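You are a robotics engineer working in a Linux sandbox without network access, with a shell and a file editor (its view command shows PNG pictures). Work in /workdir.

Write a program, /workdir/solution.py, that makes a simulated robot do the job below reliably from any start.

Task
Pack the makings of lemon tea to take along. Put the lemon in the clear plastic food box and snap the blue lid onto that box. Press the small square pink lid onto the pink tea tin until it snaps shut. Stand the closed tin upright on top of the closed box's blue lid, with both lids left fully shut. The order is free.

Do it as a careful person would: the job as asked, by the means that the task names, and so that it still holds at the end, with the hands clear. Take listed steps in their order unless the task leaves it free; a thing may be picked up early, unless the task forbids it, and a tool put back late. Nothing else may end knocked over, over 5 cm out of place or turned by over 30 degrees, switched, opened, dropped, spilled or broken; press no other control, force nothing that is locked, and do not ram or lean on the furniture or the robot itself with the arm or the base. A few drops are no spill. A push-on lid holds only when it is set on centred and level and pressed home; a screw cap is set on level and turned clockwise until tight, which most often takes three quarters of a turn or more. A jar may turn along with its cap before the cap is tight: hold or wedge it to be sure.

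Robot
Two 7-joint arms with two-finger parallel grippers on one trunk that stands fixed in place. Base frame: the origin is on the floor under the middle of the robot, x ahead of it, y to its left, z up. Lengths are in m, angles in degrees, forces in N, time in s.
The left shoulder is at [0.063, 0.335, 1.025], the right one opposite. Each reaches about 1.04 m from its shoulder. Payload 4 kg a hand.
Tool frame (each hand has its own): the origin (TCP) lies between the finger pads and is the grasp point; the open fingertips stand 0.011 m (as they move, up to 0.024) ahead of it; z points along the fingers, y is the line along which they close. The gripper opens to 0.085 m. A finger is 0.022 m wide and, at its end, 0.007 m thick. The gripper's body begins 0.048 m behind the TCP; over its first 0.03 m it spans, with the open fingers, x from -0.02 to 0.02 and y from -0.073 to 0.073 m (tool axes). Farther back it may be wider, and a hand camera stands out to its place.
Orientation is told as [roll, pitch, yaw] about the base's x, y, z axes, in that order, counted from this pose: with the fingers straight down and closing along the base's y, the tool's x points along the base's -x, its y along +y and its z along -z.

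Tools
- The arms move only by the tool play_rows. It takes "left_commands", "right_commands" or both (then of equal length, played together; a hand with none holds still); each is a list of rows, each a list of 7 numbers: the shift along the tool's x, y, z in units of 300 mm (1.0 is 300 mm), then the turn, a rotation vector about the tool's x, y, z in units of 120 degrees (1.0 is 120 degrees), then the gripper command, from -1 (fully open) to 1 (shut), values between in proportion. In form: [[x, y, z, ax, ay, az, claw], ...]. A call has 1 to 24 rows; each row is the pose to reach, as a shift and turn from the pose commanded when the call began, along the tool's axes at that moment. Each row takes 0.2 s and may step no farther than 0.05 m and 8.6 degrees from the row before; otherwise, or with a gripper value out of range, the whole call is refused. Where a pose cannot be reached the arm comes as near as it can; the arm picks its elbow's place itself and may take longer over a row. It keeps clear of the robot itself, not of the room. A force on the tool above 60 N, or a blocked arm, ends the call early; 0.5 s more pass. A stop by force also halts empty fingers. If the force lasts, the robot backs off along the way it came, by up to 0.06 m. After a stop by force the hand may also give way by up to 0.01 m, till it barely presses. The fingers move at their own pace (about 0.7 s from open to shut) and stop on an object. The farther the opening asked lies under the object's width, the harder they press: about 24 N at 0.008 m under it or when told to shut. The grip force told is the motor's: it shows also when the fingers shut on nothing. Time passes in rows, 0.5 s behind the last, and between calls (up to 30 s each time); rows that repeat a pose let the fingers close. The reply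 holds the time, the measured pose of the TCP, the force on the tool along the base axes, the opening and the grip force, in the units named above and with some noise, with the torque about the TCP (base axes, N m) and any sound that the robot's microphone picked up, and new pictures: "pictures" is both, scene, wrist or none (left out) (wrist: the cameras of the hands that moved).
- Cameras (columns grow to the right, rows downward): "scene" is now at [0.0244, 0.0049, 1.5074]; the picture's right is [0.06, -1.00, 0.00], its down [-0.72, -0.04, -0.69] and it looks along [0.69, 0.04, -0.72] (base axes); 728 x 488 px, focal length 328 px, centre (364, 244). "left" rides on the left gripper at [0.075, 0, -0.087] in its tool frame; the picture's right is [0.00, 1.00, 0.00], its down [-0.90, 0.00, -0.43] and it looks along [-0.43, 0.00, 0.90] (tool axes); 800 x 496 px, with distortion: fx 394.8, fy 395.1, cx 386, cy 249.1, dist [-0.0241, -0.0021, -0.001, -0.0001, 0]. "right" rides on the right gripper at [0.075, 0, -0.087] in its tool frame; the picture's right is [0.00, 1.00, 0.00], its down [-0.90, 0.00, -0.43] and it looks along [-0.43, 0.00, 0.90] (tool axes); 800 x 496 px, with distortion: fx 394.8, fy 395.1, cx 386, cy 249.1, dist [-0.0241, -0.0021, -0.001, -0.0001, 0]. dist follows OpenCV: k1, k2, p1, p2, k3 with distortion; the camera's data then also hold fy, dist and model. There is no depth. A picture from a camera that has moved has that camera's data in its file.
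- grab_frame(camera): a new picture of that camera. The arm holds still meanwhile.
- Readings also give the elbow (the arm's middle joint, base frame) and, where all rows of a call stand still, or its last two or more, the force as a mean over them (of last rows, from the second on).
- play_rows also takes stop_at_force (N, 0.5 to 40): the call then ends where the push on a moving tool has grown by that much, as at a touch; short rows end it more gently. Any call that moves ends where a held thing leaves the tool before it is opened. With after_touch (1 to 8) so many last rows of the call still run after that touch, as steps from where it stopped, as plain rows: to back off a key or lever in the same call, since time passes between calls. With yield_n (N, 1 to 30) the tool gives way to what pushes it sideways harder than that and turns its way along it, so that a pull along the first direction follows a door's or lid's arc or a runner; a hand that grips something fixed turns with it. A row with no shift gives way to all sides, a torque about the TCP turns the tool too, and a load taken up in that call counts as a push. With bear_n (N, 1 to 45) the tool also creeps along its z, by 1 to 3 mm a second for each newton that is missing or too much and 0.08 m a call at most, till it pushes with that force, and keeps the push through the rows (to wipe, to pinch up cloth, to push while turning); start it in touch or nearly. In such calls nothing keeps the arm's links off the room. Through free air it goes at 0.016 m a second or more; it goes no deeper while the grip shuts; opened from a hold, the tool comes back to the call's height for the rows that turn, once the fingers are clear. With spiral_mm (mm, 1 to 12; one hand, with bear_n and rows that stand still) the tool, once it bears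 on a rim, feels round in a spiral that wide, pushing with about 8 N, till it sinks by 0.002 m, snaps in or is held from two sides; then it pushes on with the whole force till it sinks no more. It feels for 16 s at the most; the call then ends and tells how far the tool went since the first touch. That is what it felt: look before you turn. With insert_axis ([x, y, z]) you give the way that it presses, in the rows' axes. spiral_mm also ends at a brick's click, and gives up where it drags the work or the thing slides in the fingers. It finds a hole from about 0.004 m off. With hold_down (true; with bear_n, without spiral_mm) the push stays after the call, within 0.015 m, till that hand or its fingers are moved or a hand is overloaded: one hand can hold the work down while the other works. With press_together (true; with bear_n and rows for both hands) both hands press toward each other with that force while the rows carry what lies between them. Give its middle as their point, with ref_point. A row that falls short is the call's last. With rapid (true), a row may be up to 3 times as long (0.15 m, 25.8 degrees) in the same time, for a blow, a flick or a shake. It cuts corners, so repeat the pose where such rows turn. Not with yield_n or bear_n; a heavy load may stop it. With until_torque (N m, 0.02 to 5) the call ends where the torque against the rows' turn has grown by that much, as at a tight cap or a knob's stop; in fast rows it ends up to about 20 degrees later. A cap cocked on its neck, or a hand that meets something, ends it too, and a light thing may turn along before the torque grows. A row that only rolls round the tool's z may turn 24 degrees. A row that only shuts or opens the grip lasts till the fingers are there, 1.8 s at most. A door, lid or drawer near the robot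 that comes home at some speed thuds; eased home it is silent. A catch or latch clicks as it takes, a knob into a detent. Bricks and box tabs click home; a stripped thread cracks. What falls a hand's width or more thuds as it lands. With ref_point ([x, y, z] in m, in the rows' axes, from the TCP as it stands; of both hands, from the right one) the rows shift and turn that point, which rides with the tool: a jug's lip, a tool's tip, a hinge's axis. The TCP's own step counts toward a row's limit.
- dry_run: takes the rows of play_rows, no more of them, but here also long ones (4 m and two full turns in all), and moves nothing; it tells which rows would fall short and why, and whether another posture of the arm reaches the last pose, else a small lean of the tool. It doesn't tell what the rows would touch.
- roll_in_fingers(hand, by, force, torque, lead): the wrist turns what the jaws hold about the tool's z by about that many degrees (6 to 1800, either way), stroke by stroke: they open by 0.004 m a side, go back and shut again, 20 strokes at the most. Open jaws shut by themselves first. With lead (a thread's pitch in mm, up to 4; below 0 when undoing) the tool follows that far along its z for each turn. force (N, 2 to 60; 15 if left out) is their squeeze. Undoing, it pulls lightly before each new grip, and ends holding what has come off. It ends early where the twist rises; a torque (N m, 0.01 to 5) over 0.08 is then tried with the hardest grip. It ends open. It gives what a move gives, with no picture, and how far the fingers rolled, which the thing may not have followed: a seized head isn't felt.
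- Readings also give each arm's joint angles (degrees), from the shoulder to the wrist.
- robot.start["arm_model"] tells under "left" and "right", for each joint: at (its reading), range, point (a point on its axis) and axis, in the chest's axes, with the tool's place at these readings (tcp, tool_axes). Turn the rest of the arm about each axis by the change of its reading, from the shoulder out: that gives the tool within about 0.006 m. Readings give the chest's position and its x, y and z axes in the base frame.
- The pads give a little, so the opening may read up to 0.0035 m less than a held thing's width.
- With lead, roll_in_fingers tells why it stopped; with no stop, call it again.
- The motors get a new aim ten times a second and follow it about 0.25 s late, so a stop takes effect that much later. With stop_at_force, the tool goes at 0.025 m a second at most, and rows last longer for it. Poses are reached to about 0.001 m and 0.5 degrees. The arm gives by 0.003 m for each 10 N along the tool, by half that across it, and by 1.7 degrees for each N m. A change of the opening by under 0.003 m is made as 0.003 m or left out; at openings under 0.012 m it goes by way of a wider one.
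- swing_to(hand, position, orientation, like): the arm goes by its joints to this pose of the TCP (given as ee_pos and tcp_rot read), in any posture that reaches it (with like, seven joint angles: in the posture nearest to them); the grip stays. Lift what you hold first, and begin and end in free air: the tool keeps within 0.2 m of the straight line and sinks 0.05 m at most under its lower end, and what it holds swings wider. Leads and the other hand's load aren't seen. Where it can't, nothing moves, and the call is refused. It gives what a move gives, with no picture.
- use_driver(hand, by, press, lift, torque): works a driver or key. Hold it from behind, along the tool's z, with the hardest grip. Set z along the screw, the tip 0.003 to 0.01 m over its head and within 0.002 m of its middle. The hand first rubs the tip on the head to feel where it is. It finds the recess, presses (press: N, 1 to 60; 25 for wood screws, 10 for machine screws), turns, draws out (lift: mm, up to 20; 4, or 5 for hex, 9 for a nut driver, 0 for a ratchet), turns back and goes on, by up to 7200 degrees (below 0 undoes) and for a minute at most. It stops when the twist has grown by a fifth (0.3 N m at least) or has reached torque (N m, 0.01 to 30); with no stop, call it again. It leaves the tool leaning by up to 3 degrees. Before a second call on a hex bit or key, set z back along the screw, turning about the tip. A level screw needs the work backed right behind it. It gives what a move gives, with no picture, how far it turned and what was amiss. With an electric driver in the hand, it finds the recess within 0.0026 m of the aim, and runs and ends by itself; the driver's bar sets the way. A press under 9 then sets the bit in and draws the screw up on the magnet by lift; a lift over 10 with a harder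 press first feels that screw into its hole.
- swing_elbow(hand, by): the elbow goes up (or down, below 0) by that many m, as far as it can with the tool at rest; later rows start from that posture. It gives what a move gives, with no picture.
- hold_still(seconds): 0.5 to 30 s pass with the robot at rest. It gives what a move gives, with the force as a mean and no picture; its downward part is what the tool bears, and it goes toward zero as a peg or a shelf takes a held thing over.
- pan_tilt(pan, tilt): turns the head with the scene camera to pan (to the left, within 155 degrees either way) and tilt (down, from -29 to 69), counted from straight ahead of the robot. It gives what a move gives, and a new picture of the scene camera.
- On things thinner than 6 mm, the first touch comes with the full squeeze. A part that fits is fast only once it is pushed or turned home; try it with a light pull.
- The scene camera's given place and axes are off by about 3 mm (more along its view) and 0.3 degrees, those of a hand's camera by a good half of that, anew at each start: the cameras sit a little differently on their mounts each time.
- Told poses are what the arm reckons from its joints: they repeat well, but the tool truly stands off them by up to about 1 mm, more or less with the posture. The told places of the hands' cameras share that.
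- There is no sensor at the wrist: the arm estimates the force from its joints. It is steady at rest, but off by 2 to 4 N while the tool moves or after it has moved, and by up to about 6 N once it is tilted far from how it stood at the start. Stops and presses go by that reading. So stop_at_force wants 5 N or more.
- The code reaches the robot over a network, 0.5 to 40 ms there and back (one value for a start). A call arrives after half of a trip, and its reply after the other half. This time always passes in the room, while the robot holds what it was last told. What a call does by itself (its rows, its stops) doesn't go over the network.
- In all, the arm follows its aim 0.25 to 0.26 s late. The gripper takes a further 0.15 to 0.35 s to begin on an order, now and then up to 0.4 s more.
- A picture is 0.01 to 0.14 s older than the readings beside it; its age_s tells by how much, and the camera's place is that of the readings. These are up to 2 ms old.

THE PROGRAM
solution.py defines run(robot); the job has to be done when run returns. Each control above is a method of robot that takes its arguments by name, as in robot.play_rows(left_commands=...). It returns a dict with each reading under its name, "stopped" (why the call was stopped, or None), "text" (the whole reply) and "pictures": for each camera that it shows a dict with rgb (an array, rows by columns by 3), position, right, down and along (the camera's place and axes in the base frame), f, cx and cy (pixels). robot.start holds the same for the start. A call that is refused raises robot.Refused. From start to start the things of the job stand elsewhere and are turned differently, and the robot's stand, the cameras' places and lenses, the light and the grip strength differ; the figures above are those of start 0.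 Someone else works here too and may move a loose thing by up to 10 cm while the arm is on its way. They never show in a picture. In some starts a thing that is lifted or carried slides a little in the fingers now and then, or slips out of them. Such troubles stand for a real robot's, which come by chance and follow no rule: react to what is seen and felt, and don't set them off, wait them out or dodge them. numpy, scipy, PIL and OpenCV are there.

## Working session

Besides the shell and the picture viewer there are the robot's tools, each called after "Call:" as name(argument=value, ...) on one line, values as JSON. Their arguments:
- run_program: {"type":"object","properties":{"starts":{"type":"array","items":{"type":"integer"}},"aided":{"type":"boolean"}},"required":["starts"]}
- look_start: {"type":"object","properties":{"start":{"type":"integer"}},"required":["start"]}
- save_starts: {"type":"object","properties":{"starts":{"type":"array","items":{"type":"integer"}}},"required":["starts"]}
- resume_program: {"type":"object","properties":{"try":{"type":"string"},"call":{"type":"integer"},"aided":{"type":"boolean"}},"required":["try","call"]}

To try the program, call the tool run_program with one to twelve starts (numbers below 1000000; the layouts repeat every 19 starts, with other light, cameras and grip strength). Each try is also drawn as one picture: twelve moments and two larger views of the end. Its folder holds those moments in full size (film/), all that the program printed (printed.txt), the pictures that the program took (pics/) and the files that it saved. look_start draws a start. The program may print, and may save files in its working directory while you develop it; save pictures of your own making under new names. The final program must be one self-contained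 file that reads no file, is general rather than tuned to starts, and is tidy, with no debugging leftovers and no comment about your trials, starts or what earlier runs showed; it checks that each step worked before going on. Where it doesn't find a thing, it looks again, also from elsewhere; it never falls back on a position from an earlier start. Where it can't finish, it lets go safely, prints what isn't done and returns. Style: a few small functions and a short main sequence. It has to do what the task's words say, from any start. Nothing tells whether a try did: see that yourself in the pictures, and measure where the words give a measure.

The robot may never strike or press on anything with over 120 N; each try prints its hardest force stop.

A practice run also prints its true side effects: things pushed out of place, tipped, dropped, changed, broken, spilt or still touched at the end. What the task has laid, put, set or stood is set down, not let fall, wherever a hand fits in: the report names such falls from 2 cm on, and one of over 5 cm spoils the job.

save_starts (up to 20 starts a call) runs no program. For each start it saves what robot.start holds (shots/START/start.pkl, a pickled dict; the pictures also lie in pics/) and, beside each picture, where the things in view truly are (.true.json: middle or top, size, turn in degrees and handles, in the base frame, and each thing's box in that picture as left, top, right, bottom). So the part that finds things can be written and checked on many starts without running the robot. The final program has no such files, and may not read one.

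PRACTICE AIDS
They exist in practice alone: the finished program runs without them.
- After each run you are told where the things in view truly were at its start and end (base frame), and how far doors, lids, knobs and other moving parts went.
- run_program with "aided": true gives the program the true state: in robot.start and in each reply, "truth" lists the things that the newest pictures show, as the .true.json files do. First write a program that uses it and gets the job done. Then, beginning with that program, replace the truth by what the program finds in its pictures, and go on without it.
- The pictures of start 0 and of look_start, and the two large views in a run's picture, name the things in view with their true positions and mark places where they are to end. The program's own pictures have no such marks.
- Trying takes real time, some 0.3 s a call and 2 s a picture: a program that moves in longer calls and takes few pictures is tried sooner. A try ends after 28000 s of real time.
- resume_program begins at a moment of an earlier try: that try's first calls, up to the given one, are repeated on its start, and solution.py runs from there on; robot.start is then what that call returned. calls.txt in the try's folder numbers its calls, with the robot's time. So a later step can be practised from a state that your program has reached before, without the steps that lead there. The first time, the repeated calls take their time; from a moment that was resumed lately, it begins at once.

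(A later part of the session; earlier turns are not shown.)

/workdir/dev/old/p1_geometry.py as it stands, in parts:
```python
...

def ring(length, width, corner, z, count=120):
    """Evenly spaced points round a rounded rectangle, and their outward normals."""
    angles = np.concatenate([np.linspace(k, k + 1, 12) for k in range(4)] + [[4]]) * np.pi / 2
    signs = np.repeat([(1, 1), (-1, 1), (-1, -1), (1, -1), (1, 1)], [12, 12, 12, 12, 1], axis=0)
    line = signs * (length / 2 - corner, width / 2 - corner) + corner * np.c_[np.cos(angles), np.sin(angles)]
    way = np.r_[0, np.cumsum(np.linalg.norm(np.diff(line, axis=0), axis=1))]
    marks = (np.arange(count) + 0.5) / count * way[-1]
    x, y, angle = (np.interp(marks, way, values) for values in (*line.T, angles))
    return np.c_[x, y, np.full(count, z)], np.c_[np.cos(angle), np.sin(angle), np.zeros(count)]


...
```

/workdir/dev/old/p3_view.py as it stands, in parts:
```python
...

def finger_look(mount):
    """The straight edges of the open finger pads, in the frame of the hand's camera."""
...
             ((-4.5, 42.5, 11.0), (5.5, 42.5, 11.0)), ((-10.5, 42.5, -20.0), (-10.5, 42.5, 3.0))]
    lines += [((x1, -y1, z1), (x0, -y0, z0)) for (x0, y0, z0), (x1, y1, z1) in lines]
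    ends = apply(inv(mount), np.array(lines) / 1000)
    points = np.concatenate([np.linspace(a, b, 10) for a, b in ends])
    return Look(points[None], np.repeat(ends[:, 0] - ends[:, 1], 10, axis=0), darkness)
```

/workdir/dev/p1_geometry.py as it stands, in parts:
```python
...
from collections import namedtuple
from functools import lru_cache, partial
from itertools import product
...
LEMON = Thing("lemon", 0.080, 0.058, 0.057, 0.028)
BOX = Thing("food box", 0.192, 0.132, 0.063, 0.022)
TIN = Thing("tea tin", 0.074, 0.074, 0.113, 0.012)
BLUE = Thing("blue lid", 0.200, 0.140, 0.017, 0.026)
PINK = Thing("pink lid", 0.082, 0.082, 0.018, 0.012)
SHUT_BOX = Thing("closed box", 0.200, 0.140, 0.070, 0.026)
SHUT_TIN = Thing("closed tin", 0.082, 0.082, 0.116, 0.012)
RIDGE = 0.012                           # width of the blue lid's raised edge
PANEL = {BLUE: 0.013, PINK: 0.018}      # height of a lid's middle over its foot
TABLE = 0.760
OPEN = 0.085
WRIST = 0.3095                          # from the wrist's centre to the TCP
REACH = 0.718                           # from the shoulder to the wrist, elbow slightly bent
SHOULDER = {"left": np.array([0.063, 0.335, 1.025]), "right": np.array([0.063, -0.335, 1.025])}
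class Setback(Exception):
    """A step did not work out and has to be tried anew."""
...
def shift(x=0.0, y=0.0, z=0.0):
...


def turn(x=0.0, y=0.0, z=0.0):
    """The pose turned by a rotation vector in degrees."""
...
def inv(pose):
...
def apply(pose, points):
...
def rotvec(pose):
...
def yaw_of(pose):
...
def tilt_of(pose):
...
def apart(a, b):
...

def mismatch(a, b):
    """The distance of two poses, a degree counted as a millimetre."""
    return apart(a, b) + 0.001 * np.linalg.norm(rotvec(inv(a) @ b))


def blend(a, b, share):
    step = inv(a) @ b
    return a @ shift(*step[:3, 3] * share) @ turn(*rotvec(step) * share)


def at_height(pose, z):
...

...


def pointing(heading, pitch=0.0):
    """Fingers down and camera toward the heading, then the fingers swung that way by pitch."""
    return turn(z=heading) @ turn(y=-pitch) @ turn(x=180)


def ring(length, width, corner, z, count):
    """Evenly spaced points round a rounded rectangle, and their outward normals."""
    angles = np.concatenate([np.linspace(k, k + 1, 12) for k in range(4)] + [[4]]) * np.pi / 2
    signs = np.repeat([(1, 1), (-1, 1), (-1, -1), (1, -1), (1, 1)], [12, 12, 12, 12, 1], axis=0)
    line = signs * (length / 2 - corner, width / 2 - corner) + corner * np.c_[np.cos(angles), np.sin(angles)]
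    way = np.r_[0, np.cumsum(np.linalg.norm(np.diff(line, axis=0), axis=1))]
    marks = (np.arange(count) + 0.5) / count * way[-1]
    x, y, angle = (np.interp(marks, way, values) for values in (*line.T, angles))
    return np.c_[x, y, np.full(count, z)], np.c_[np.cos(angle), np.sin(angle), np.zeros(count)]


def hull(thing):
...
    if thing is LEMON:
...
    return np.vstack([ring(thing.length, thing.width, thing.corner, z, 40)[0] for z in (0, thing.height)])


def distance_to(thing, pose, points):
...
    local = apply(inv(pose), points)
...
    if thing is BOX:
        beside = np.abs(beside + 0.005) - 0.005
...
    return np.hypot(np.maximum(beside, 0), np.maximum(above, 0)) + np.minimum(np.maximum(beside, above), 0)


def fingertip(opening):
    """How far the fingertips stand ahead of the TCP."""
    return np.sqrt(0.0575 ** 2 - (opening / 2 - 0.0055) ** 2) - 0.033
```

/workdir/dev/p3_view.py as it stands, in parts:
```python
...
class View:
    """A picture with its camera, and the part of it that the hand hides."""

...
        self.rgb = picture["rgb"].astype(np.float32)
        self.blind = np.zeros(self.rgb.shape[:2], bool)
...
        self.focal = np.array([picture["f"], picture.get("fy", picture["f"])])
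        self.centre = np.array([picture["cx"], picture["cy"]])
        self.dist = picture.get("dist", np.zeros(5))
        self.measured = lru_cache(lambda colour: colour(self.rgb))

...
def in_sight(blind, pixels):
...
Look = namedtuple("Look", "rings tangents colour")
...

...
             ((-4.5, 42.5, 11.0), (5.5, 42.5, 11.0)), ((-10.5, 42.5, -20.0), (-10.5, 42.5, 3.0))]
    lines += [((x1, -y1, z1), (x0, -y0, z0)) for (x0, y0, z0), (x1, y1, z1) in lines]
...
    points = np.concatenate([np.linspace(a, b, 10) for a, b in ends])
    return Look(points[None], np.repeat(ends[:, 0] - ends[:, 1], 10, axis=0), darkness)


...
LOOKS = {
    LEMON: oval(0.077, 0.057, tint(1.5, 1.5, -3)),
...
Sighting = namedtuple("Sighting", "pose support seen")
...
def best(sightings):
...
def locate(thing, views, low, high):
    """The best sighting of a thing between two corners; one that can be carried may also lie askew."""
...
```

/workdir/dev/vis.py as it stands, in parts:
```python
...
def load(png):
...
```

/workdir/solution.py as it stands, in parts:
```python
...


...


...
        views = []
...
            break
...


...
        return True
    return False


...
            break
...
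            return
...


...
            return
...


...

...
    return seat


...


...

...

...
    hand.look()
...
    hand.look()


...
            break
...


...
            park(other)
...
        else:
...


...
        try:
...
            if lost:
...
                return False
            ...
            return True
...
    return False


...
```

View /workdir/pics/v1.png

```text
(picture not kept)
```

```bash
cd /workdir && cat > dev/p2_hand.py <<'EOF'
# ---------------------------------------------------------------- the hands

def gripper_balls(opening):
    """Balls (x, y, z, radius in the tool's frame) that fill out fingers, body, wrist and camera."""
    half, tip = opening / 2, fingertip(opening)
    balls = [(0, 0, z, 0.046) for z in (-0.11, -0.14, -0.18, -0.22, -0.26)]
    balls += [(0.08, 0, -0.097, 0.032), (0, 0, -0.07, 0.024)]
    for side in (-1, 1):
        balls += [(x, side * (half + 0.004), tip - 0.005, 0.006) for x in (-0.007, 0.007)]
        balls += [(0, side * (half + 0.002), tip - 0.022, 0.013), (0, side * (half + 0.007), tip - 0.04, 0.016),
                  (0, side * (half + 0.012), tip - 0.062, 0.02), (0, side * 0.045, -0.08, 0.026),
                  (0.06, side * 0.03, -0.17, 0.03)]
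    return np.array(balls)


def gaps(tools, balls, obstacles):
    """How near the balls come to each obstacle at any of these tool poses."""
    centres = np.array([apply(tool, balls[:, :3]) for tool in tools])
    return [(distance_to(thing, pose, centres) - balls[:, 3]).min() for thing, pose in obstacles.items()]


class Hand:
    """One arm with its gripper and camera. It shares with the other the known poses of the things."""

    def __init__(self, robot, side, poses):
        self.robot, self.side, self.poses, self.reply = robot, side, poses, robot.start
        self.shoulder = SHOULDER[side]
        self.aim, self.asked = self.pose, OPEN
        self.lens = View(robot.start["pictures"][side])
        self.mount = inv(self.pose) @ self.lens.pose
        self.fingers = Sighting(np.eye(4), 0.7, 1)
        self.load = self.load_pose = self.load_width = None
        self.heard_snap = False

    @property
    def pose(self):
        pose = shift(*self.reply[self.side + "_ee_pos"])
        pose[:3, :3] = Rotation.from_euler("xyz", self.reply[self.side + "_tcp_rot"], degrees=True).as_matrix()
        return pose @ turn(y=180)

    @property
    def opening(self):
        return self.reply[self.side + "_opening"]

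    @property
    def force(self):
        return np.array(self.reply[self.side + "_contact_force"])

    def bearing(self, pose):
        x, y = pose[:2, 3] - self.shoulder[:2]
        return np.degrees(np.arctan2(y, x))

    def strain(self, pose):
        """How awkward a tool pose is for this arm; infinite where it cannot be taken."""
        arm = apply(pose, (0, 0, -WRIST)) - self.shoulder
        span, twist = np.linalg.norm(arm), abs(yaw_of(pose) - self.bearing(pose))
        if span > REACH or twist > 135 or arm @ pose[:3, 2] < -0.55 * span:
            return np.inf
        return (twist / 120) ** 2 + (tilt_of(pose) / 35) ** 2 + (max(span - 0.67, 0) / 0.05) ** 2

    def drawn_in(self, pose):
        """The pose, pulled level toward the shoulder as far as the arm's length demands."""
        arm = apply(pose, (0, 0, -WRIST)) - self.shoulder
        share = np.sqrt(REACH ** 2 - arm[2] ** 2 - 1e-6) / np.linalg.norm(arm[:2])
        return shift(*arm[:2] * min(share - 1, 0)) @ pose

    def obstacles(self, *but):
        return {thing: pose for thing, pose in self.poses.items() if thing not in (self.load, *but)}

    def is_clear(self, tools):
        """Whether gripper and load keep off all things at these tool poses."""
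        balls = gripper_balls(max(self.opening, self.asked))
        if self.load:
            balls = np.vstack([balls, np.pad(apply(self.load_pose, hull(self.load)), ((0, 0), (0, 1)))])
        return min(gaps(tools, balls, self.obstacles()), default=1) > (0.016 if self.load else 0.03)

    def path(self, goals, step):
        poses = [self.aim]
        for goal in goals:
            start = poses[-1]
            angle = np.linalg.norm(rotvec(inv(start) @ goal))
            count = int(max(apart(start, goal) / step, angle / min(8.0, 600 * step))) + 1
            poses += [blend(start, goal, (k + 1) / count) for k in range(count)]
        return poses[1:]

    def listen(self, reply):
        self.heard_snap |= any("heard" in line and "snap" in line for line in reply["text"].splitlines())
        return reply

    def play(self, poses, **options):
        steps = [inv(self.aim) @ pose for pose in poses]
        rows = [np.r_[s[:3, 3] / 0.3, rotvec(s) / 120, 1 - 2 * self.asked / OPEN].tolist() for s in steps]
        self.reply = self.listen(self.robot.play_rows(**{self.side + "_commands": rows}, **options))
        if self.reply["stopped"]:
            self.aim = min(self.path(poses, 0.0005), key=partial(mismatch, self.pose))
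        else:
            self.aim = poses[-1]

    def move(self, *goals, step=0.045, feel=None):
        """Go through the poses. With feel (N), stop at a touch and return whether there was one."""
        poses = self.path(goals, step)
        for first in range(0, len(poses), 24):
            self.play(poses[first:first + 24], **({"stop_at_force": feel} if feel else {}))
            error = mismatch(self.aim, self.pose)
            self.aim = blend(self.aim, self.pose, 1.0 if error > 0.004 else 0.15)
            if self.load and self.opening < self.load_width - 0.003:
                lost, self.load = self.load, None
                raise Setback(f"the {lost.name} slipped out of the fingers")
            if self.reply["stopped"] and feel:
                return True
            if self.reply["stopped"] or error > 0.015:
                raise Setback(f"the {self.side} arm did not get where it was sent")
        return False

    def grip(self, opening):
        self.asked = opening
        self.play([self.aim])

    def crossing(self, goal, height):
        """Poses from above the hand to above the goal, turning the way round that the wrist allows."""
        start, end = (at_height(pose, max(pose[2, 3], height)) for pose in (self.aim, goal))
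        swing = yaw_of(end) - yaw_of(start)
        count = int(max(apart(start, end) / 0.04, np.hypot(swing, tilt_of(start) - tilt_of(end)) / 7.5)) + 2
        return [self.drawn_in(spun(blend(start, spun(end, -swing), share), swing * share))
                for share in np.linspace(0, 1, count)]

    def travel(self, goal):
        """Go up, across and down to a pose, no higher than it takes to clear all things."""
        for height in max(self.aim[2, 3], goal[2, 3]) + np.arange(0, 0.25, 0.01):
            way = self.crossing(goal, height)
            if self.is_clear(way):
                break
        self.move(*way, goal)

    def blind_spots(self, with_load=True):
        """Where in its picture the hand's camera sees only the fingers or what they hold."""
        half, tip = self.opening / 2, fingertip(self.opening)
        pad = list(product((-0.012, 0.012), product((0, 0.009), (0, 0.04))))
        link = list(product((-0.015, 0.015), ((0.007, 0.015), (0.014, 0.015), (0.04, 0.058), (0.04, 0.07), (-0.012, 0.06))))
        parts = [[(x, side * (half + y), tip - z) for x, (y, z) in part] for side in (-1, 1) for part in (pad, link)]
        if self.load and with_load:
            parts.append(apply(self.load_pose, hull(self.load)))
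        mask = np.zeros(self.lens.blind.shape, np.uint8)
        for part in parts:
            pixels = self.lens.pixels(apply(self.fingers.pose @ inv(self.mount), part))
            cv2.fillConvexPoly(mask, cv2.convexHull(pixels.astype(np.int32)), 1)
        return cv2.dilate(mask, np.ones((9, 9), np.uint8)) > 0

    def look(self):
        """Take a picture. Open fingers in it tell how the camera really sits; a load is measured anew."""
        picture = self.listen(self.robot.grab_frame(camera=self.side))["pictures"][self.side]
        view = View(picture)
        tool = view.pose @ inv(self.mount)
        if self.asked == OPEN and self.fingers.support < 0.98:
            fingers = fit(FINGERS, [view], tool, (0.003, 0.003, 0.003, 0.05, 0.05, 0.2), (20, 12, 6, 3, 3), self.mount)
            self.fingers = best([self.fingers, fingers._replace(pose=inv(view.pose) @ fingers.pose @ self.mount)])
        view.pose = view.pose @ inv(self.fingers.pose)
        if self.load in SLIDE:
            view.blind = self.blind_spots(with_load=False)
            pinch = inv(self.load_pose) @ shift(z=fingertip(self.opening) - 0.003)
            held = fit(LOOKS[self.load], [view], tool @ self.load_pose, SLIDE[self.load], (30, 16, 8, 5, 3, 3),
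                       shift(*pinch[:3, 3]) @ turn(z=yaw_of(pinch)))
            if held.support > 0.5 * held.seen:
                self.load_pose = inv(tool) @ held.pose
        view.blind = self.blind_spots()
        return view


# How far a held thing may shift and turn at the fingertips; y is the line along which they close.
SLIDE = {BLUE: (0.005, 0.0005, 0.001, 3, 3, 1), PINK: (0.005, 0.001, 0.005, 1, 3, 1),
         SHUT_TIN: (0.005, 0.001, 0.005, 1, 3, 1)}


EOF
python - <<'EOF'
s=open('dev/p1_geometry.py').read()
s=s.replace('''def blend(a, b, share):''','''def mismatch(a, b):
    """The distance of two poses, a degree counted as a millimetre."""
    return apart(a, b) + 0.001 * np.linalg.norm(rotvec(inv(a) @ b))


def blend(a, b, share):''')
s=s.replace('''def pointing(''','''def spun(pose, angle):
    """The pose turned on the spot about the upright."""
    return shift(*pose[:3, 3]) @ turn(z=angle) @ shift(*-pose[:3, 3]) @ pose


def pointing(''')
s=s.replace('''def fingertip(''','''def hull(thing):
    """Points round a thing's surface."""
    if thing is LEMON:
        return LOOKS[LEMON].rings[:, ::4].reshape(-1, 3)
    return np.vstack([ring(thing.length, thing.width, thing.corner, z, 40)[0] for z in (0, thing.height)])


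def distance_to(thing, pose, points):
    """From points to a thing; the open food box counts as hollow."""
    local = apply(inv(pose), points)
    over = np.abs(local[..., :2]) - (thing.length / 2 - thing.corner, thing.width / 2 - thing.corner)
    beside = np.linalg.norm(np.maximum(over, 0), axis=-1) + np.minimum(over.max(axis=-1), 0) - thing.corner
    if thing is BOX:
        beside = np.abs(beside + 0.005) - 0.005
    above = np.abs(local[..., 2] - thing.height / 2) - thing.height / 2
    return np.hypot(np.maximum(beside, 0), np.maximum(above, 0)) + np.minimum(np.maximum(beside, above), 0)


def fingertip(''')
s=s.replace("import lru_cache","import lru_cache, partial").replace("z, count=120)","z, count)")
open('dev/p1_geometry.py','w').write(s)

s=open('dev/p3_view.py').read()
i=s.index("    def __init__(self, picture"); j=s.index("        self.focal")
s=s[:i]+'''    def __init__(self, picture):
        self.rgb = picture["rgb"].astype(np.float32)
        self.blind = np.zeros(self.rgb.shape[:2], bool)
        self.pose = shift(*picture["position"])
        self.pose[:3, :3] = Rotation.from_matrix(np.c_[picture["right"], picture["down"], picture["along"]]).as_matrix()
'''+s[j:]
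s=s[:s.index("def finger_look")]
s=s.replace('''LOOKS = {''','''def finger_edges():
    """The look of the open finger pads' straight edges, in the tool's frame."""
    lines = [((10.5, 44.0, 8.3), (10.5, 47.5, 8.3)), ((11.5, 48.6, 5.5), (11.5, 48.6, 1.0)),
             ((-4.5, 42.5, 11.0), (5.5, 42.5, 11.0)), ((-10.5, 42.5, -20.0), (-10.5, 42.5, 3.0))]
    lines += [((x1, -y1, z1), (x0, -y0, z0)) for (x0, y0, z0), (x1, y1, z1) in lines]
    ends = np.array(lines) / 1000
    points = np.concatenate([np.linspace(a, b, 10) for a, b in ends])
    return Look(points[None], np.repeat(ends[:, 0] - ends[:, 1], 10, axis=0), darkness)


FINGERS = finger_edges()
LOOKS = {''')
open('dev/p3_view.py','w').write(s)
EOF
cat > dev/p4_plan.py <<'EOF'
# ---------------------------------------------------------------- the steps and the poses for them

PITCHES = (-10, 0, 8, 15, 20, 25, 30, 35, 40, 45, 52)


def tips_at(point, attitude, opening):
    """The tool pose whose fingers' lowest edge lies at the point."""
    edge = -0.011 * np.clip(attitude[2, 0] / 0.08, -1, 1)
    return shift(*point) @ attitude @ shift(x=-edge, z=-fingertip(opening))


def ridge_grips():
    """Pinches of the blue lid's raised edge, as (cost, tool pose in the thing's frame)."""
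    for heading, side, pitch in product((0, 90, 180, 270), (-1, 1), PITCHES):
        across = (BLUE.length if heading % 180 else BLUE.width) / 2 - RIDGE / 2
        grip = tips_at((0, side * across, PANEL[BLUE] - 0.001), pointing(0, pitch), RIDGE)
        yield (1.5 if heading % 180 else 0) + (pitch / 30) ** 2, turn(z=heading) @ grip


def square_grips(height):
    """Grips across the pink lid with the fingertips at that height."""
    for heading, pitch in product((0, 90, 180, 270), PITCHES):
        behind = -0.010 * np.sign(pitch) * max(1 - abs(pitch) / 40, 0)
        yield 0, turn(z=heading) @ tips_at((behind, 0, height), pointing(0, pitch), PINK.width)


def lemon_grips():
    for heading, pitch, roll in product((0, 180), PITCHES, (-24, -12, 0, 12, 24)):
        yield (roll / 20) ** 2, shift(z=LEMON.height / 2) @ turn(x=roll) @ pointing(heading, pitch) @ shift(z=-0.006)


# A thing goes to its seat: that high over the base's foot, at any multiple of the angle, within the slack
# (along, across). Its openings are those for taking, holding and leaving it. A lid and its base become one thing.
Step = namedtuple("Step", "thing base height angle slack grips wide tight loose result")
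SHUT_THE_TIN = Step(PINK, TIN, 0.099, 90, (0.01, 0.01), list(square_grips(0.0015)), OPEN, 0, OPEN, SHUT_TIN)
PACK_THE_LEMON = Step(LEMON, BOX, 0.004, 15, (0.07, 0.04), list(lemon_grips()), OPEN, 0.052, 0.07, None)
SHUT_THE_BOX = Step(BLUE, BOX, 0.054, 180, (0.01, 0.01), list(ridge_grips()), 0.035, 0, 0.03, SHUT_BOX)
STACK_THE_TIN = Step(SHUT_TIN, SHUT_BOX, 0.066, 15, (0.03, 0.015), list(square_grips(0.09)), OPEN, 0, OPEN, None)


def seats(step, poses):
    return [poses[step.base] @ shift(z=step.height) @ turn(z=angle) for angle in range(0, 360, step.angle)]


def is_seated(step, pose, poses):
    x, y, z = (inv(poses[step.base]) @ pose)[:3, 3]
    level = step.thing is LEMON or (abs(z - step.height) < 0.003 and tilt_of(pose) < 5)
    return level and abs(x) < step.slack[0] and abs(y) < step.slack[1]


def cheapest(options, failure):
    """The choice with the least finite cost among (cost, choice) pairs."""
    cost, choice = min(options, key=lambda option: option[0], default=(np.inf, None))
    if not np.isfinite(cost):
        raise Setback(failure)
    return choice


def effort(hand, pose, grip, opening, obstacles):
    """The cost of a grip on a thing at that pose, coming from above; it grows steeply near the obstacles."""
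    cost = hand.strain(pose @ grip) + hand.strain(at_height(pose, max(TABLE + 0.135, pose[2, 3] + 0.03)) @ grip)
    if np.isfinite(cost):
        cost += sum((max(0.02 - gap, 0) / 0.008) ** 3 for gap in gaps([pose @ grip], gripper_balls(opening), obstacles))
    return cost


def seat_options(hand, step, grip):
    obstacles = hand.obstacles(step.thing, step.result and step.base)
    return [(effort(hand, seat, grip, step.loose, obstacles), seat) for seat in seats(step, hand.poses)]


def choose_seat(hand, step):
    return cheapest(seat_options(hand, step, inv(hand.load_pose)), f"the {step.base.name} is out of reach")


def choose_grip(hands, step):
    """The hand and grip that serve best both for taking the thing and for setting it down."""
    options = []
    for hand, (cost, grip) in product(hands, step.grips):
        cost += effort(hand, hand.poses[step.thing], grip, step.wide, hand.obstacles(step.thing))
        if np.isfinite(cost):
            options.append((cost + min(option[0] for option in seat_options(hand, step, grip)), (hand, grip)))
    return cheapest(options, f"the {step.thing.name} is out of reach")


def share_in_view(hand, thing, tools):
    """How much of a thing's top edge the hand's camera would see from each tool pose."""
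    rim = apply(hand.poses[thing], ring(thing.length + 0.01, thing.width + 0.01, thing.corner, thing.height, 24)[0])
    points = np.array([apply(inv(tool @ hand.mount), rim) for tool in tools])
    return in_sight(hand.blind_spots(), hand.lens.pixels(points)).mean(axis=1)


def overhead(hand, thing):
    """A tool pose from which the empty hand's camera looks down on a thing."""
    top, tools, costs = apply(hand.poses[thing], (0, 0, thing.height)), [], []
    for pitch, height in product((12, 18, 24, 30, 36, 42), (0.19, 0.23, 0.27)):
        tool = pointing(hand.bearing(hand.poses[thing]), pitch)
        tool = shift(*top + (0, 0, height) - apply(tool, hand.mount[:3, 3])) @ tool
        tool = at_height(tool, max(tool[2, 3], TABLE + 0.17))
        tools.append(hand.drawn_in(tool))
        costs.append(20 * apart(tool, tools[-1]) + 3 * height + 0.3 * hand.strain(tools[-1])
                     + (0 if hand.is_clear(tools[-1:]) else np.inf))
    return cheapest(zip(costs - 6 * share_in_view(hand, thing, tools), tools), f"there is no view of the {thing.name}")


def lookout(hand, base, goal):
    """A tool pose on the way to the goal from which the camera sees the base past the load."""
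    offsets = np.arange(-0.15, 0.16, 0.03)
    tools = [shift(x, y, z) @ goal for x, y, z in product(offsets, offsets, (0, 0.03, 0.06))]
    tools = [tool for tool in tools if np.isfinite(hand.strain(tool)) and hand.is_clear([tool])] + [goal]
    nearest = min(hand.poses[base][0, 3], hand.poses[hand.load][0, 3])
    costs = [5 * (apart(hand.aim, tool) + apart(tool, goal)) + 15 * tool[2, 3]
             + 30 * max(nearest - (tool @ hand.load_pose)[0, 3], 0) for tool in tools]
    return tools[np.argmin(costs - 6 * np.minimum(share_in_view(hand, base, tools), 0.75))]


EOF
cat > dev/p5_main.py <<'EOF'
# ---------------------------------------------------------------- finding things

# Where the left and the right hand go to look over the table: x, their y, pitch.
OUTLOOKS = [(0.60, (0.32, -0.08), 30), (0.72, (0.15, -0.25), 40), (0.58, (0.60, -0.45), 22)]


def park(hand):
    rest = shift(0.5, np.copysign(0.55, hand.shoulder[1]), 1.05) @ pointing(0, 20)
    if apart(hand.aim, rest) > 0.01:
        hand.travel(rest)


def face_outward(hand):
    """Turn the wrist a quarter of the way toward having the camera on the hand's far side."""
    model = hand.robot.start["arm_model"][hand.side]
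    way = np.sign(model["at"][6] * model["axis"][6][2])
    hand.move(shift(0.5, hand.shoulder[1], 1.1) @ pointing(90 * way))


def loose_things(poses):
    return ([SHUT_TIN] if SHUT_TIN in poses else [TIN, PINK]) + ([SHUT_BOX] if SHUT_BOX in poses else [BOX, BLUE, LEMON])


def is_covered(thing, poses):
    """Whether a lid now lies over the place where the thing was last seen."""
    lid = {TIN: PINK, BOX: BLUE, LEMON: BLUE}.get(thing)
    return (thing in poses and lid in poses and poses[lid][2, 3] > TABLE + 0.01
            and np.linalg.norm((poses[lid] - poses[thing])[:2, 3]) < (lid.length + thing.width) / 2)


def survey(hands):
    """Look over the table with both hands, from further places as long as something is missing."""
    poses = hands[0].poses
    missing = loose_things(poses)
    for x, ys, pitch in OUTLOOKS:
        views = []
        for hand, y in sorted(zip(hands, ys), key=lambda pair: pair[0].aim[2, 3]):
            hand.asked = OPEN
            hand.travel(shift(x, y, 1.15) @ pointing(0, pitch))
            views.append(hand.look())
        found = {thing: locate(thing, views, (0.55, -0.65), (1.05, 0.8)) for thing in missing}
        poses.update({thing: found[thing].pose for thing in missing if found[thing].support > 0.5})
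        missing = [thing for thing in missing if found[thing].support <= 0.5 and not is_covered(thing, poses)]
        if not missing:
            break
    return missing


def track(hand, thing, view):
    """Update a thing's pose from a view of the place where it was; false if it isn't about there."""
    old = hand.poses[thing]
    sighting = fit(LOOKS[thing], [view], old)
    if sighting.support < 0.85 * sighting.seen:
        elsewhere = locate(thing, [view], old[:2, 3] - 0.13, old[:2, 3] + 0.13)
        if elsewhere.support > max(sighting.support + 0.1, 0.4):
            sighting = elsewhere
    if sighting.support > max(0.5 * sighting.seen, 0.2):
        hand.poses[thing] = sighting.pose
        return True
    return False


def inspect(hand, thing):
    """Measure a thing from overhead, following it if it has been moved."""
    for _ in range(3):
        old, hand.asked = hand.poses[thing], OPEN
        hand.travel(overhead(hand, thing))
        if not track(hand, thing, hand.look()):
            break
        if apart(old, hand.poses[thing]) < 0.03:
            return
    raise Setback(f"the {thing.name} is not where it was")


# ---------------------------------------------------------------- handling things

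def pick_up(hand, step):
    thing, planned = step.thing, hand.poses[step.thing]
    _, grip = choose_grip([hand], step)
    hand.asked = step.wide
    hand.travel(planned @ shift(z=0.055 if thing is LEMON else 0.04) @ grip)
    if not track(hand, thing, hand.look()) or mismatch(planned, hand.poses[thing]) > 0.012:
        raise Setback(f"the {thing.name} has moved")
    goal = hand.poses[thing] @ grip
    hand.move(hand.poses[thing] @ inv(planned) @ hand.aim, goal, step=0.005, feel=7)
    if apart(hand.pose, goal) < 0.006:
        hand.grip(step.tight)
        if abs(hand.opening - (RIDGE if thing is BLUE else thing.width)) < 0.005:
            hand.load, hand.load_pose, hand.load_width = thing, inv(hand.pose) @ hand.poses[thing], hand.opening
            return
        hand.grip(step.wide)
    raise Setback(f"the fingers missed the {thing.name}")


def carry(hand, step):
    """Bring the load over its base, looking at both afresh on the way; gives the seat to put it on."""
    def above(seat):
        return at_height(seat, TABLE + step.base.height + 0.022) @ inv(hand.load_pose)

    goal, old = above(choose_seat(hand, step)), hand.poses[step.base]
    hand.travel(lookout(hand, step.base, goal) if step.result else goal)
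    if not track(hand, step.base, hand.look()) and share_in_view(hand, step.base, [hand.aim])[0] > 0.45:
        raise Setback(f"the {step.base.name} is not where it was")
    if mismatch(old, hand.poses[step.base]) < 0.003:
        hand.poses[step.base] = blend(old, hand.poses[step.base], 0.5)
    seat = choose_seat(hand, step)
    if mismatch(hand.aim, above(seat)) > 0.01:
        hand.travel(above(seat))
    return seat


def release(hand, step):
    hand.poses[step.thing], hand.load = hand.pose @ hand.load_pose, None
    hand.grip(step.loose)
    hand.move(shift(z=0.03) @ hand.aim, step=0.015)


def set_down(hand, step, place):
    """Lower the load until it is felt to rest on its place, and let go."""
    tool = place @ inv(hand.load_pose)
    hand.move(shift(z=0.022) @ tool, step=0.015)
    if not hand.move(shift(z=-0.012) @ tool, step=0.003, feel=6):
        raise Setback(f"there is nothing under the {step.thing.name}")
    release(hand, step)


def hook_on(hand, step, seat):
    """Hook one corner of the tilted lid over the rim, draw it up against the rim, then level and lower it."""
    toward_shoulder = apply(inv(seat), hand.shoulder)[:2]
    gripped_at = inv(hand.load_pose)[:2, 3]
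    sx, sy = np.sign(np.where(np.abs(gripped_at) > 0.04, gripped_at, toward_shoulder))
    corner = shift(sx * step.base.length / 2, sy * step.base.width / 2)
    tilt = corner @ turn(*np.degrees((-sy * 0.009 / step.base.width, sx * 0.009 / step.base.length))) @ inv(corner)
    rim = step.base.height - step.height

    def tool(outward, z, attitude=np.eye(4)):
        return seat @ shift(sx * outward, sy * outward, z) @ attitude @ inv(hand.load_pose)

    hand.move(tool(0.004, rim + 0.012, tilt), step=0.006)
    hand.look()
    hand.move(tool(0.004, rim + 0.007, tilt), tool(0.004, rim - 0.006, tilt), tool(-0.002, rim - 0.006, tilt),
              tool(-0.002, rim - 0.006), step=0.002, feel=10)
    hand.move(tool(-0.001, rim - 0.007), tool(-0.001, -0.004), step=0.002, feel=6)
    hand.look()


def put_on(hand, step):
    for _ in range(3):
        hook_on(hand, step, carry(hand, step))
        if is_seated(step, hand.pose @ hand.load_pose, hand.poses):
            break
    release(hand, step)


def press_shut(hand, step):
    """Press on the middle of the seated lid with shut fingers, harder and harder, until it snaps."""
    lid, poses = step.thing, hand.poses
    middle = shift(*apply(poses[lid], (0, 0, PANEL[lid])))
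    tools = [tips_at((0, 0, 0), pointing(hand.bearing(middle) + twist, pitch), 0)
             for twist, pitch in product((-60, -30, 0, 30, 60), PITCHES)]
    tool = middle @ cheapest([(effort(hand, middle, tool, 0, hand.obstacles(lid, step.base, LEMON)), tool)
                              for tool in tools], f"the {lid.name} is out of reach")
    hand.grip(0)
    hand.travel(shift(z=0.015) @ tool)
    if not hand.move(shift(z=-0.008) @ tool, step=0.002, feel=6) or apart(hand.pose, tool) > 0.0035:
        raise Setback(f"the {lid.name} does not sit on the {step.base.name}")
    touch, first_force = hand.aim, hand.force
    while not hand.heard_snap and np.linalg.norm(hand.force) < 50 and apart(hand.pose, tool) < 0.025:
        harder = shift(*0.0006 * (hand.force - first_force)[:2], -0.004) @ hand.aim
        hand.play([blend(hand.aim, harder, 0.5), harder])
        if hand.reply["stopped"] or apart(hand.aim, touch) > 0.07:
            break
    hand.move(touch, shift(z=0.03) @ tool, step=0.01)
    if not hand.heard_snap:
        raise Setback(f"the {lid.name} did not snap shut")
    poses[step.result] = at_height(poses[lid], TABLE)
    for thing in set(poses) - set(loose_things(poses)):
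        del poses[thing]


# ---------------------------------------------------------------- the job

def attempt(hands, step):
    hand, _ = choose_grip(hands, step)
    for other in hands:
        if other is not hand:
            park(other)
    if step.result and not is_covered(step.base, hand.poses):
        inspect(hand, step.base)
    inspect(hand, step.thing)
    if not is_seated(step, hand.poses[step.thing], hand.poses):
        hand.heard_snap = False
        pick_up(hand, step)
        if step.result:
            put_on(hand, step)
        else:
            set_down(hand, step, carry(hand, step))
        inspect(hand, step.thing)
        if not is_seated(step, hand.poses[step.thing], hand.poses):
            raise Setback(f"the {step.thing.name} did not stay in its place")
    if step.result:
        press_shut(hand, step)


def put_back(hands, step):
    for hand in hands:
        if hand.load:
            hand.travel(shift(z=0.03) @ hand.poses[hand.load] @ inv(hand.load_pose))
            set_down(hand, step, hand.poses[hand.load])


def achieve(hands, step):
    """Carry a step out, taking stock and starting anew after each setback; tells whether it was done."""
    for hand in hands:
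        hand.heard_snap = False
    for _ in range(7):
        try:
            put_back(hands, step)
            lost = [thing.name for thing in survey(hands) if thing in (step.thing, step.base)]
            if lost:
                print("Cannot find the", " and the ".join(lost))
                return False
            attempt(hands, step)
            return True
        except (Setback, hands[0].robot.Refused) as setback:
            print("Setback:", setback)
    return False


def run(robot):
    poses = {}
    hands = [Hand(robot, side, poses) for side in SHOULDER]
    for hand in hands:
        face_outward(hand)
    tin_shut = achieve(hands, SHUT_THE_TIN)
    packed = achieve(hands, PACK_THE_LEMON)
    box_shut = packed and achieve(hands, SHUT_THE_BOX)
    stacked = tin_shut and box_shut and achieve(hands, STACK_THE_TIN)
    for hand in hands:
        park(hand)
    print(tin_shut, packed, box_shut, stacked)
EOF
cat > dev/spy.py <<'EOF'


# ================= development logging
import pickle, time, traceback
LOG=open('log.txt','w')
def log(*a): print(*a,file=LOG,flush=True)
def fmt(p): return f"{np.round(p[:3,3],4).tolist()} yaw {yaw_of(p):.1f} tilt {tilt_of(p):.1f}"
class Spy:
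    def __init__(s,r):
        s.r=r; s.start=r.start; s.Refused=r.Refused; s.n=0; s.raw={}; s.eat(r.start); s.meta=[]
    def eat(s,r):
        for x in r.get('truth') or []:
            if 'centre' not in x: continue
            n={'lemon':LEMON,'food box':BOX,'tea tin':TIN}.get(x['name'])
            if x['name']=='lid': n=BLUE if max(x['size'])>0.15 else PINK
            if n:
                raw=(x['centre'],x.get('yaw'),x.get('tilt'),x['foot_top_z'])
                if s.raw.get(n.name)!=raw: log('      TRUE',n.name,*raw)
                s.raw[n.name]=raw
    def call(s,k,kw): return getattr(s.r,k)(**kw)
    def __getattr__(s,k):
        def f(**kw):
            r=s.call(k,kw); s.n+=1
            if k=='play_rows':
                h='left' if 'left_commands' in kw else 'right'
                ex=[l[:150].replace('the force on the tool changed by as much as was asked; the commanded pose now lies on the row','FORCE')[:110] for l in r['text'].split('\n') if not l.startswith(('left_','right_','chest','head p','time','left j','right j'))]
                log(f"  {s.n} t{r['time_s']} {h[0]} n{len(kw[h+'_commands'])}",r[h+'_ee_pos'],r[h+'_tcp_rot'],'F',r[h+'_contact_force'],'op',r[h+'_opening'],*ex)
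            else: log(f'  {s.n}',k,kw,*[l for l in r['text'].split('\n') if 'heard' in l])
            s.eat(r); return r
        return f
def _wrap(name,show):
    f=globals()[name]
    def g(*a,**k):
        t0=time.process_time(); r=f(*a,**k); log(name.upper(),show(r,*a),f'({time.process_time()-t0:.2f}s)'); return r
    globals()[name]=g
_wrap('locate',lambda r,t,*a:f'{t.name} {fmt(r.pose)} {r.support:.2f}/{r.seen:.2f}')
_wrap('choose_grip',lambda r,hs,st:f'{st.thing.name} {r[0].side} {fmt(hs[0].poses[st.thing]@r[1])}')
_wrap('is_seated',lambda r,st,p,P:f'{st.thing.name} {r} {fmt(inv(P[st.base]@shift(z=st.height))@p)}')
_wrap('lookout',lambda r,h,b,g:f'{np.round((r-g)[:3,3],3)} {share_in_view(h,b,[r])}')
_fit=fit; FITS=[]
def fit(*a,**k):
    r=_fit(*a,**k); FITS.append(r); return r
_track=track
def track(h,t,v):
    FITS.clear(); old=h.poses[t]; r=_track(h,t,v); log('TRACK',t.name,r,f'{FITS[0].support:.2f}/{FITS[0].seen:.2f}',fmt(h.poses[t]),'d',np.round((h.poses[t]-old)[:3,3]*1000,1)); return r
_look=Hand.look
def _l(h):
    lp=h.load_pose; FITS.clear(); v=_look(h); R=h.robot
    if h.load in SLIDE:
        a=h.pose@lp; b=h.pose@h.load_pose; log('HELD',h.load.name,f'{FITS[-1].support:.2f}/{FITS[-1].seen:.2f}',np.round((b-a)[:3,3]*1000,1),np.round(rotvec(inv(a)@b),1),fmt(b))
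    elif FITS: log('FINGERS',h.side,round(FITS[0].support,2),np.round(h.fingers.pose[:3,3]*1000,1))
    R.meta.append(dict(n=R.n,side=h.side,truth=dict(R.raw),cam=v.pose,blind=np.packbits(v.blind),poses={t.name:p for t,p in h.poses.items()},tool=h.pose,load=h.load and h.load.name,load_pose=lp,opening=h.opening))
    return v
Hand.look=_l
_init=Setback.__init__
def _i(s,*a): log('SETBACK',*a); _init(s,*a)
Setback.__init__=_i
_run=run
def run(robot):
    import gzip
    R=Spy(robot)
    try: _run(R)
    finally: pickle.dump(R.meta,gzip.open('meta.pkl.gz','wb'))
EOF
cat > build.sh <<'EOF'
#!/bin/bash
# build.sh [extra dev parts]
cd /workdir; cat dev/p1_geometry.py dev/p3_view.py dev/p2_hand.py dev/p4_plan.py dev/p5_main.py > solution.py
for x in "$@"; do cat dev/$x.py >> solution.py; done
python -m pyflakes solution.py 2>/dev/null | head; python -c "import ast;ast.parse(open('solution.py').read())"; wc -l solution.py
EOF
chmod +x build.sh; ./build.sh spy
```

```text
913 solution.py
```

Call:
run_program(starts=[0,7], aided=true)

```text
start 0: the program ran to its end; ended at 188 s after 111 calls; force stops 0; side effects: none; picture: runs/010_start0/film.png
truly, at the start (base frame, m): lemon middle [0.775, 0.527, 0.788], turned 41.0 degrees; food box top [0.739, 0.035, 0.764], turned 136.0 degrees; food box middle [0.739, 0.035, 0.791], turned 136.0 degrees; tea tin middle [0.665, 0.242, 0.816], turned 57.0 degrees; lid middle [0.77, -0.25, 0.768], turned -90.0 degrees; lid middle [0.75, 0.35, 0.769], turned -90.0 degrees
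truly, at the end (base frame, m): food box middle [0.742, 0.033, 0.791], turned 136.0 degrees; tea tin middle [0.744, 0.034, 0.882], turned 62.0 degrees; lid middle [0.742, 0.033, 0.821], turned -43.0 degrees
True True True True

start 7: the program ran to its end; ended at 151 s after 85 calls; force stops 0; side effects: none; picture: runs/010_start7/film.png
truly, at the start (base frame, m): lemon middle [0.812, 0.35, 0.788], turned -105.0 degrees; food box top [0.677, -0.073, 0.764], turned -71.0 degrees; food box middle [0.677, -0.073, 0.791], turned -71.0 degrees; tea tin middle [0.825, 0.074, 0.816], turned -7.0 degrees; lid middle [0.72, -0.3, 0.768], turned -90.0 degrees
truly, at the end (base frame, m): lemon middle [0.681, -0.073, 0.792], turned 171.0 degrees; food box middle [0.677, -0.073, 0.791], turned -71.0 degrees; tea tin middle [0.826, 0.073, 0.816], turned -7.0 degrees; lid middle [0.72, -0.3, 0.768], turned -90.0 degrees
Cannot find the food box
True True False False
```

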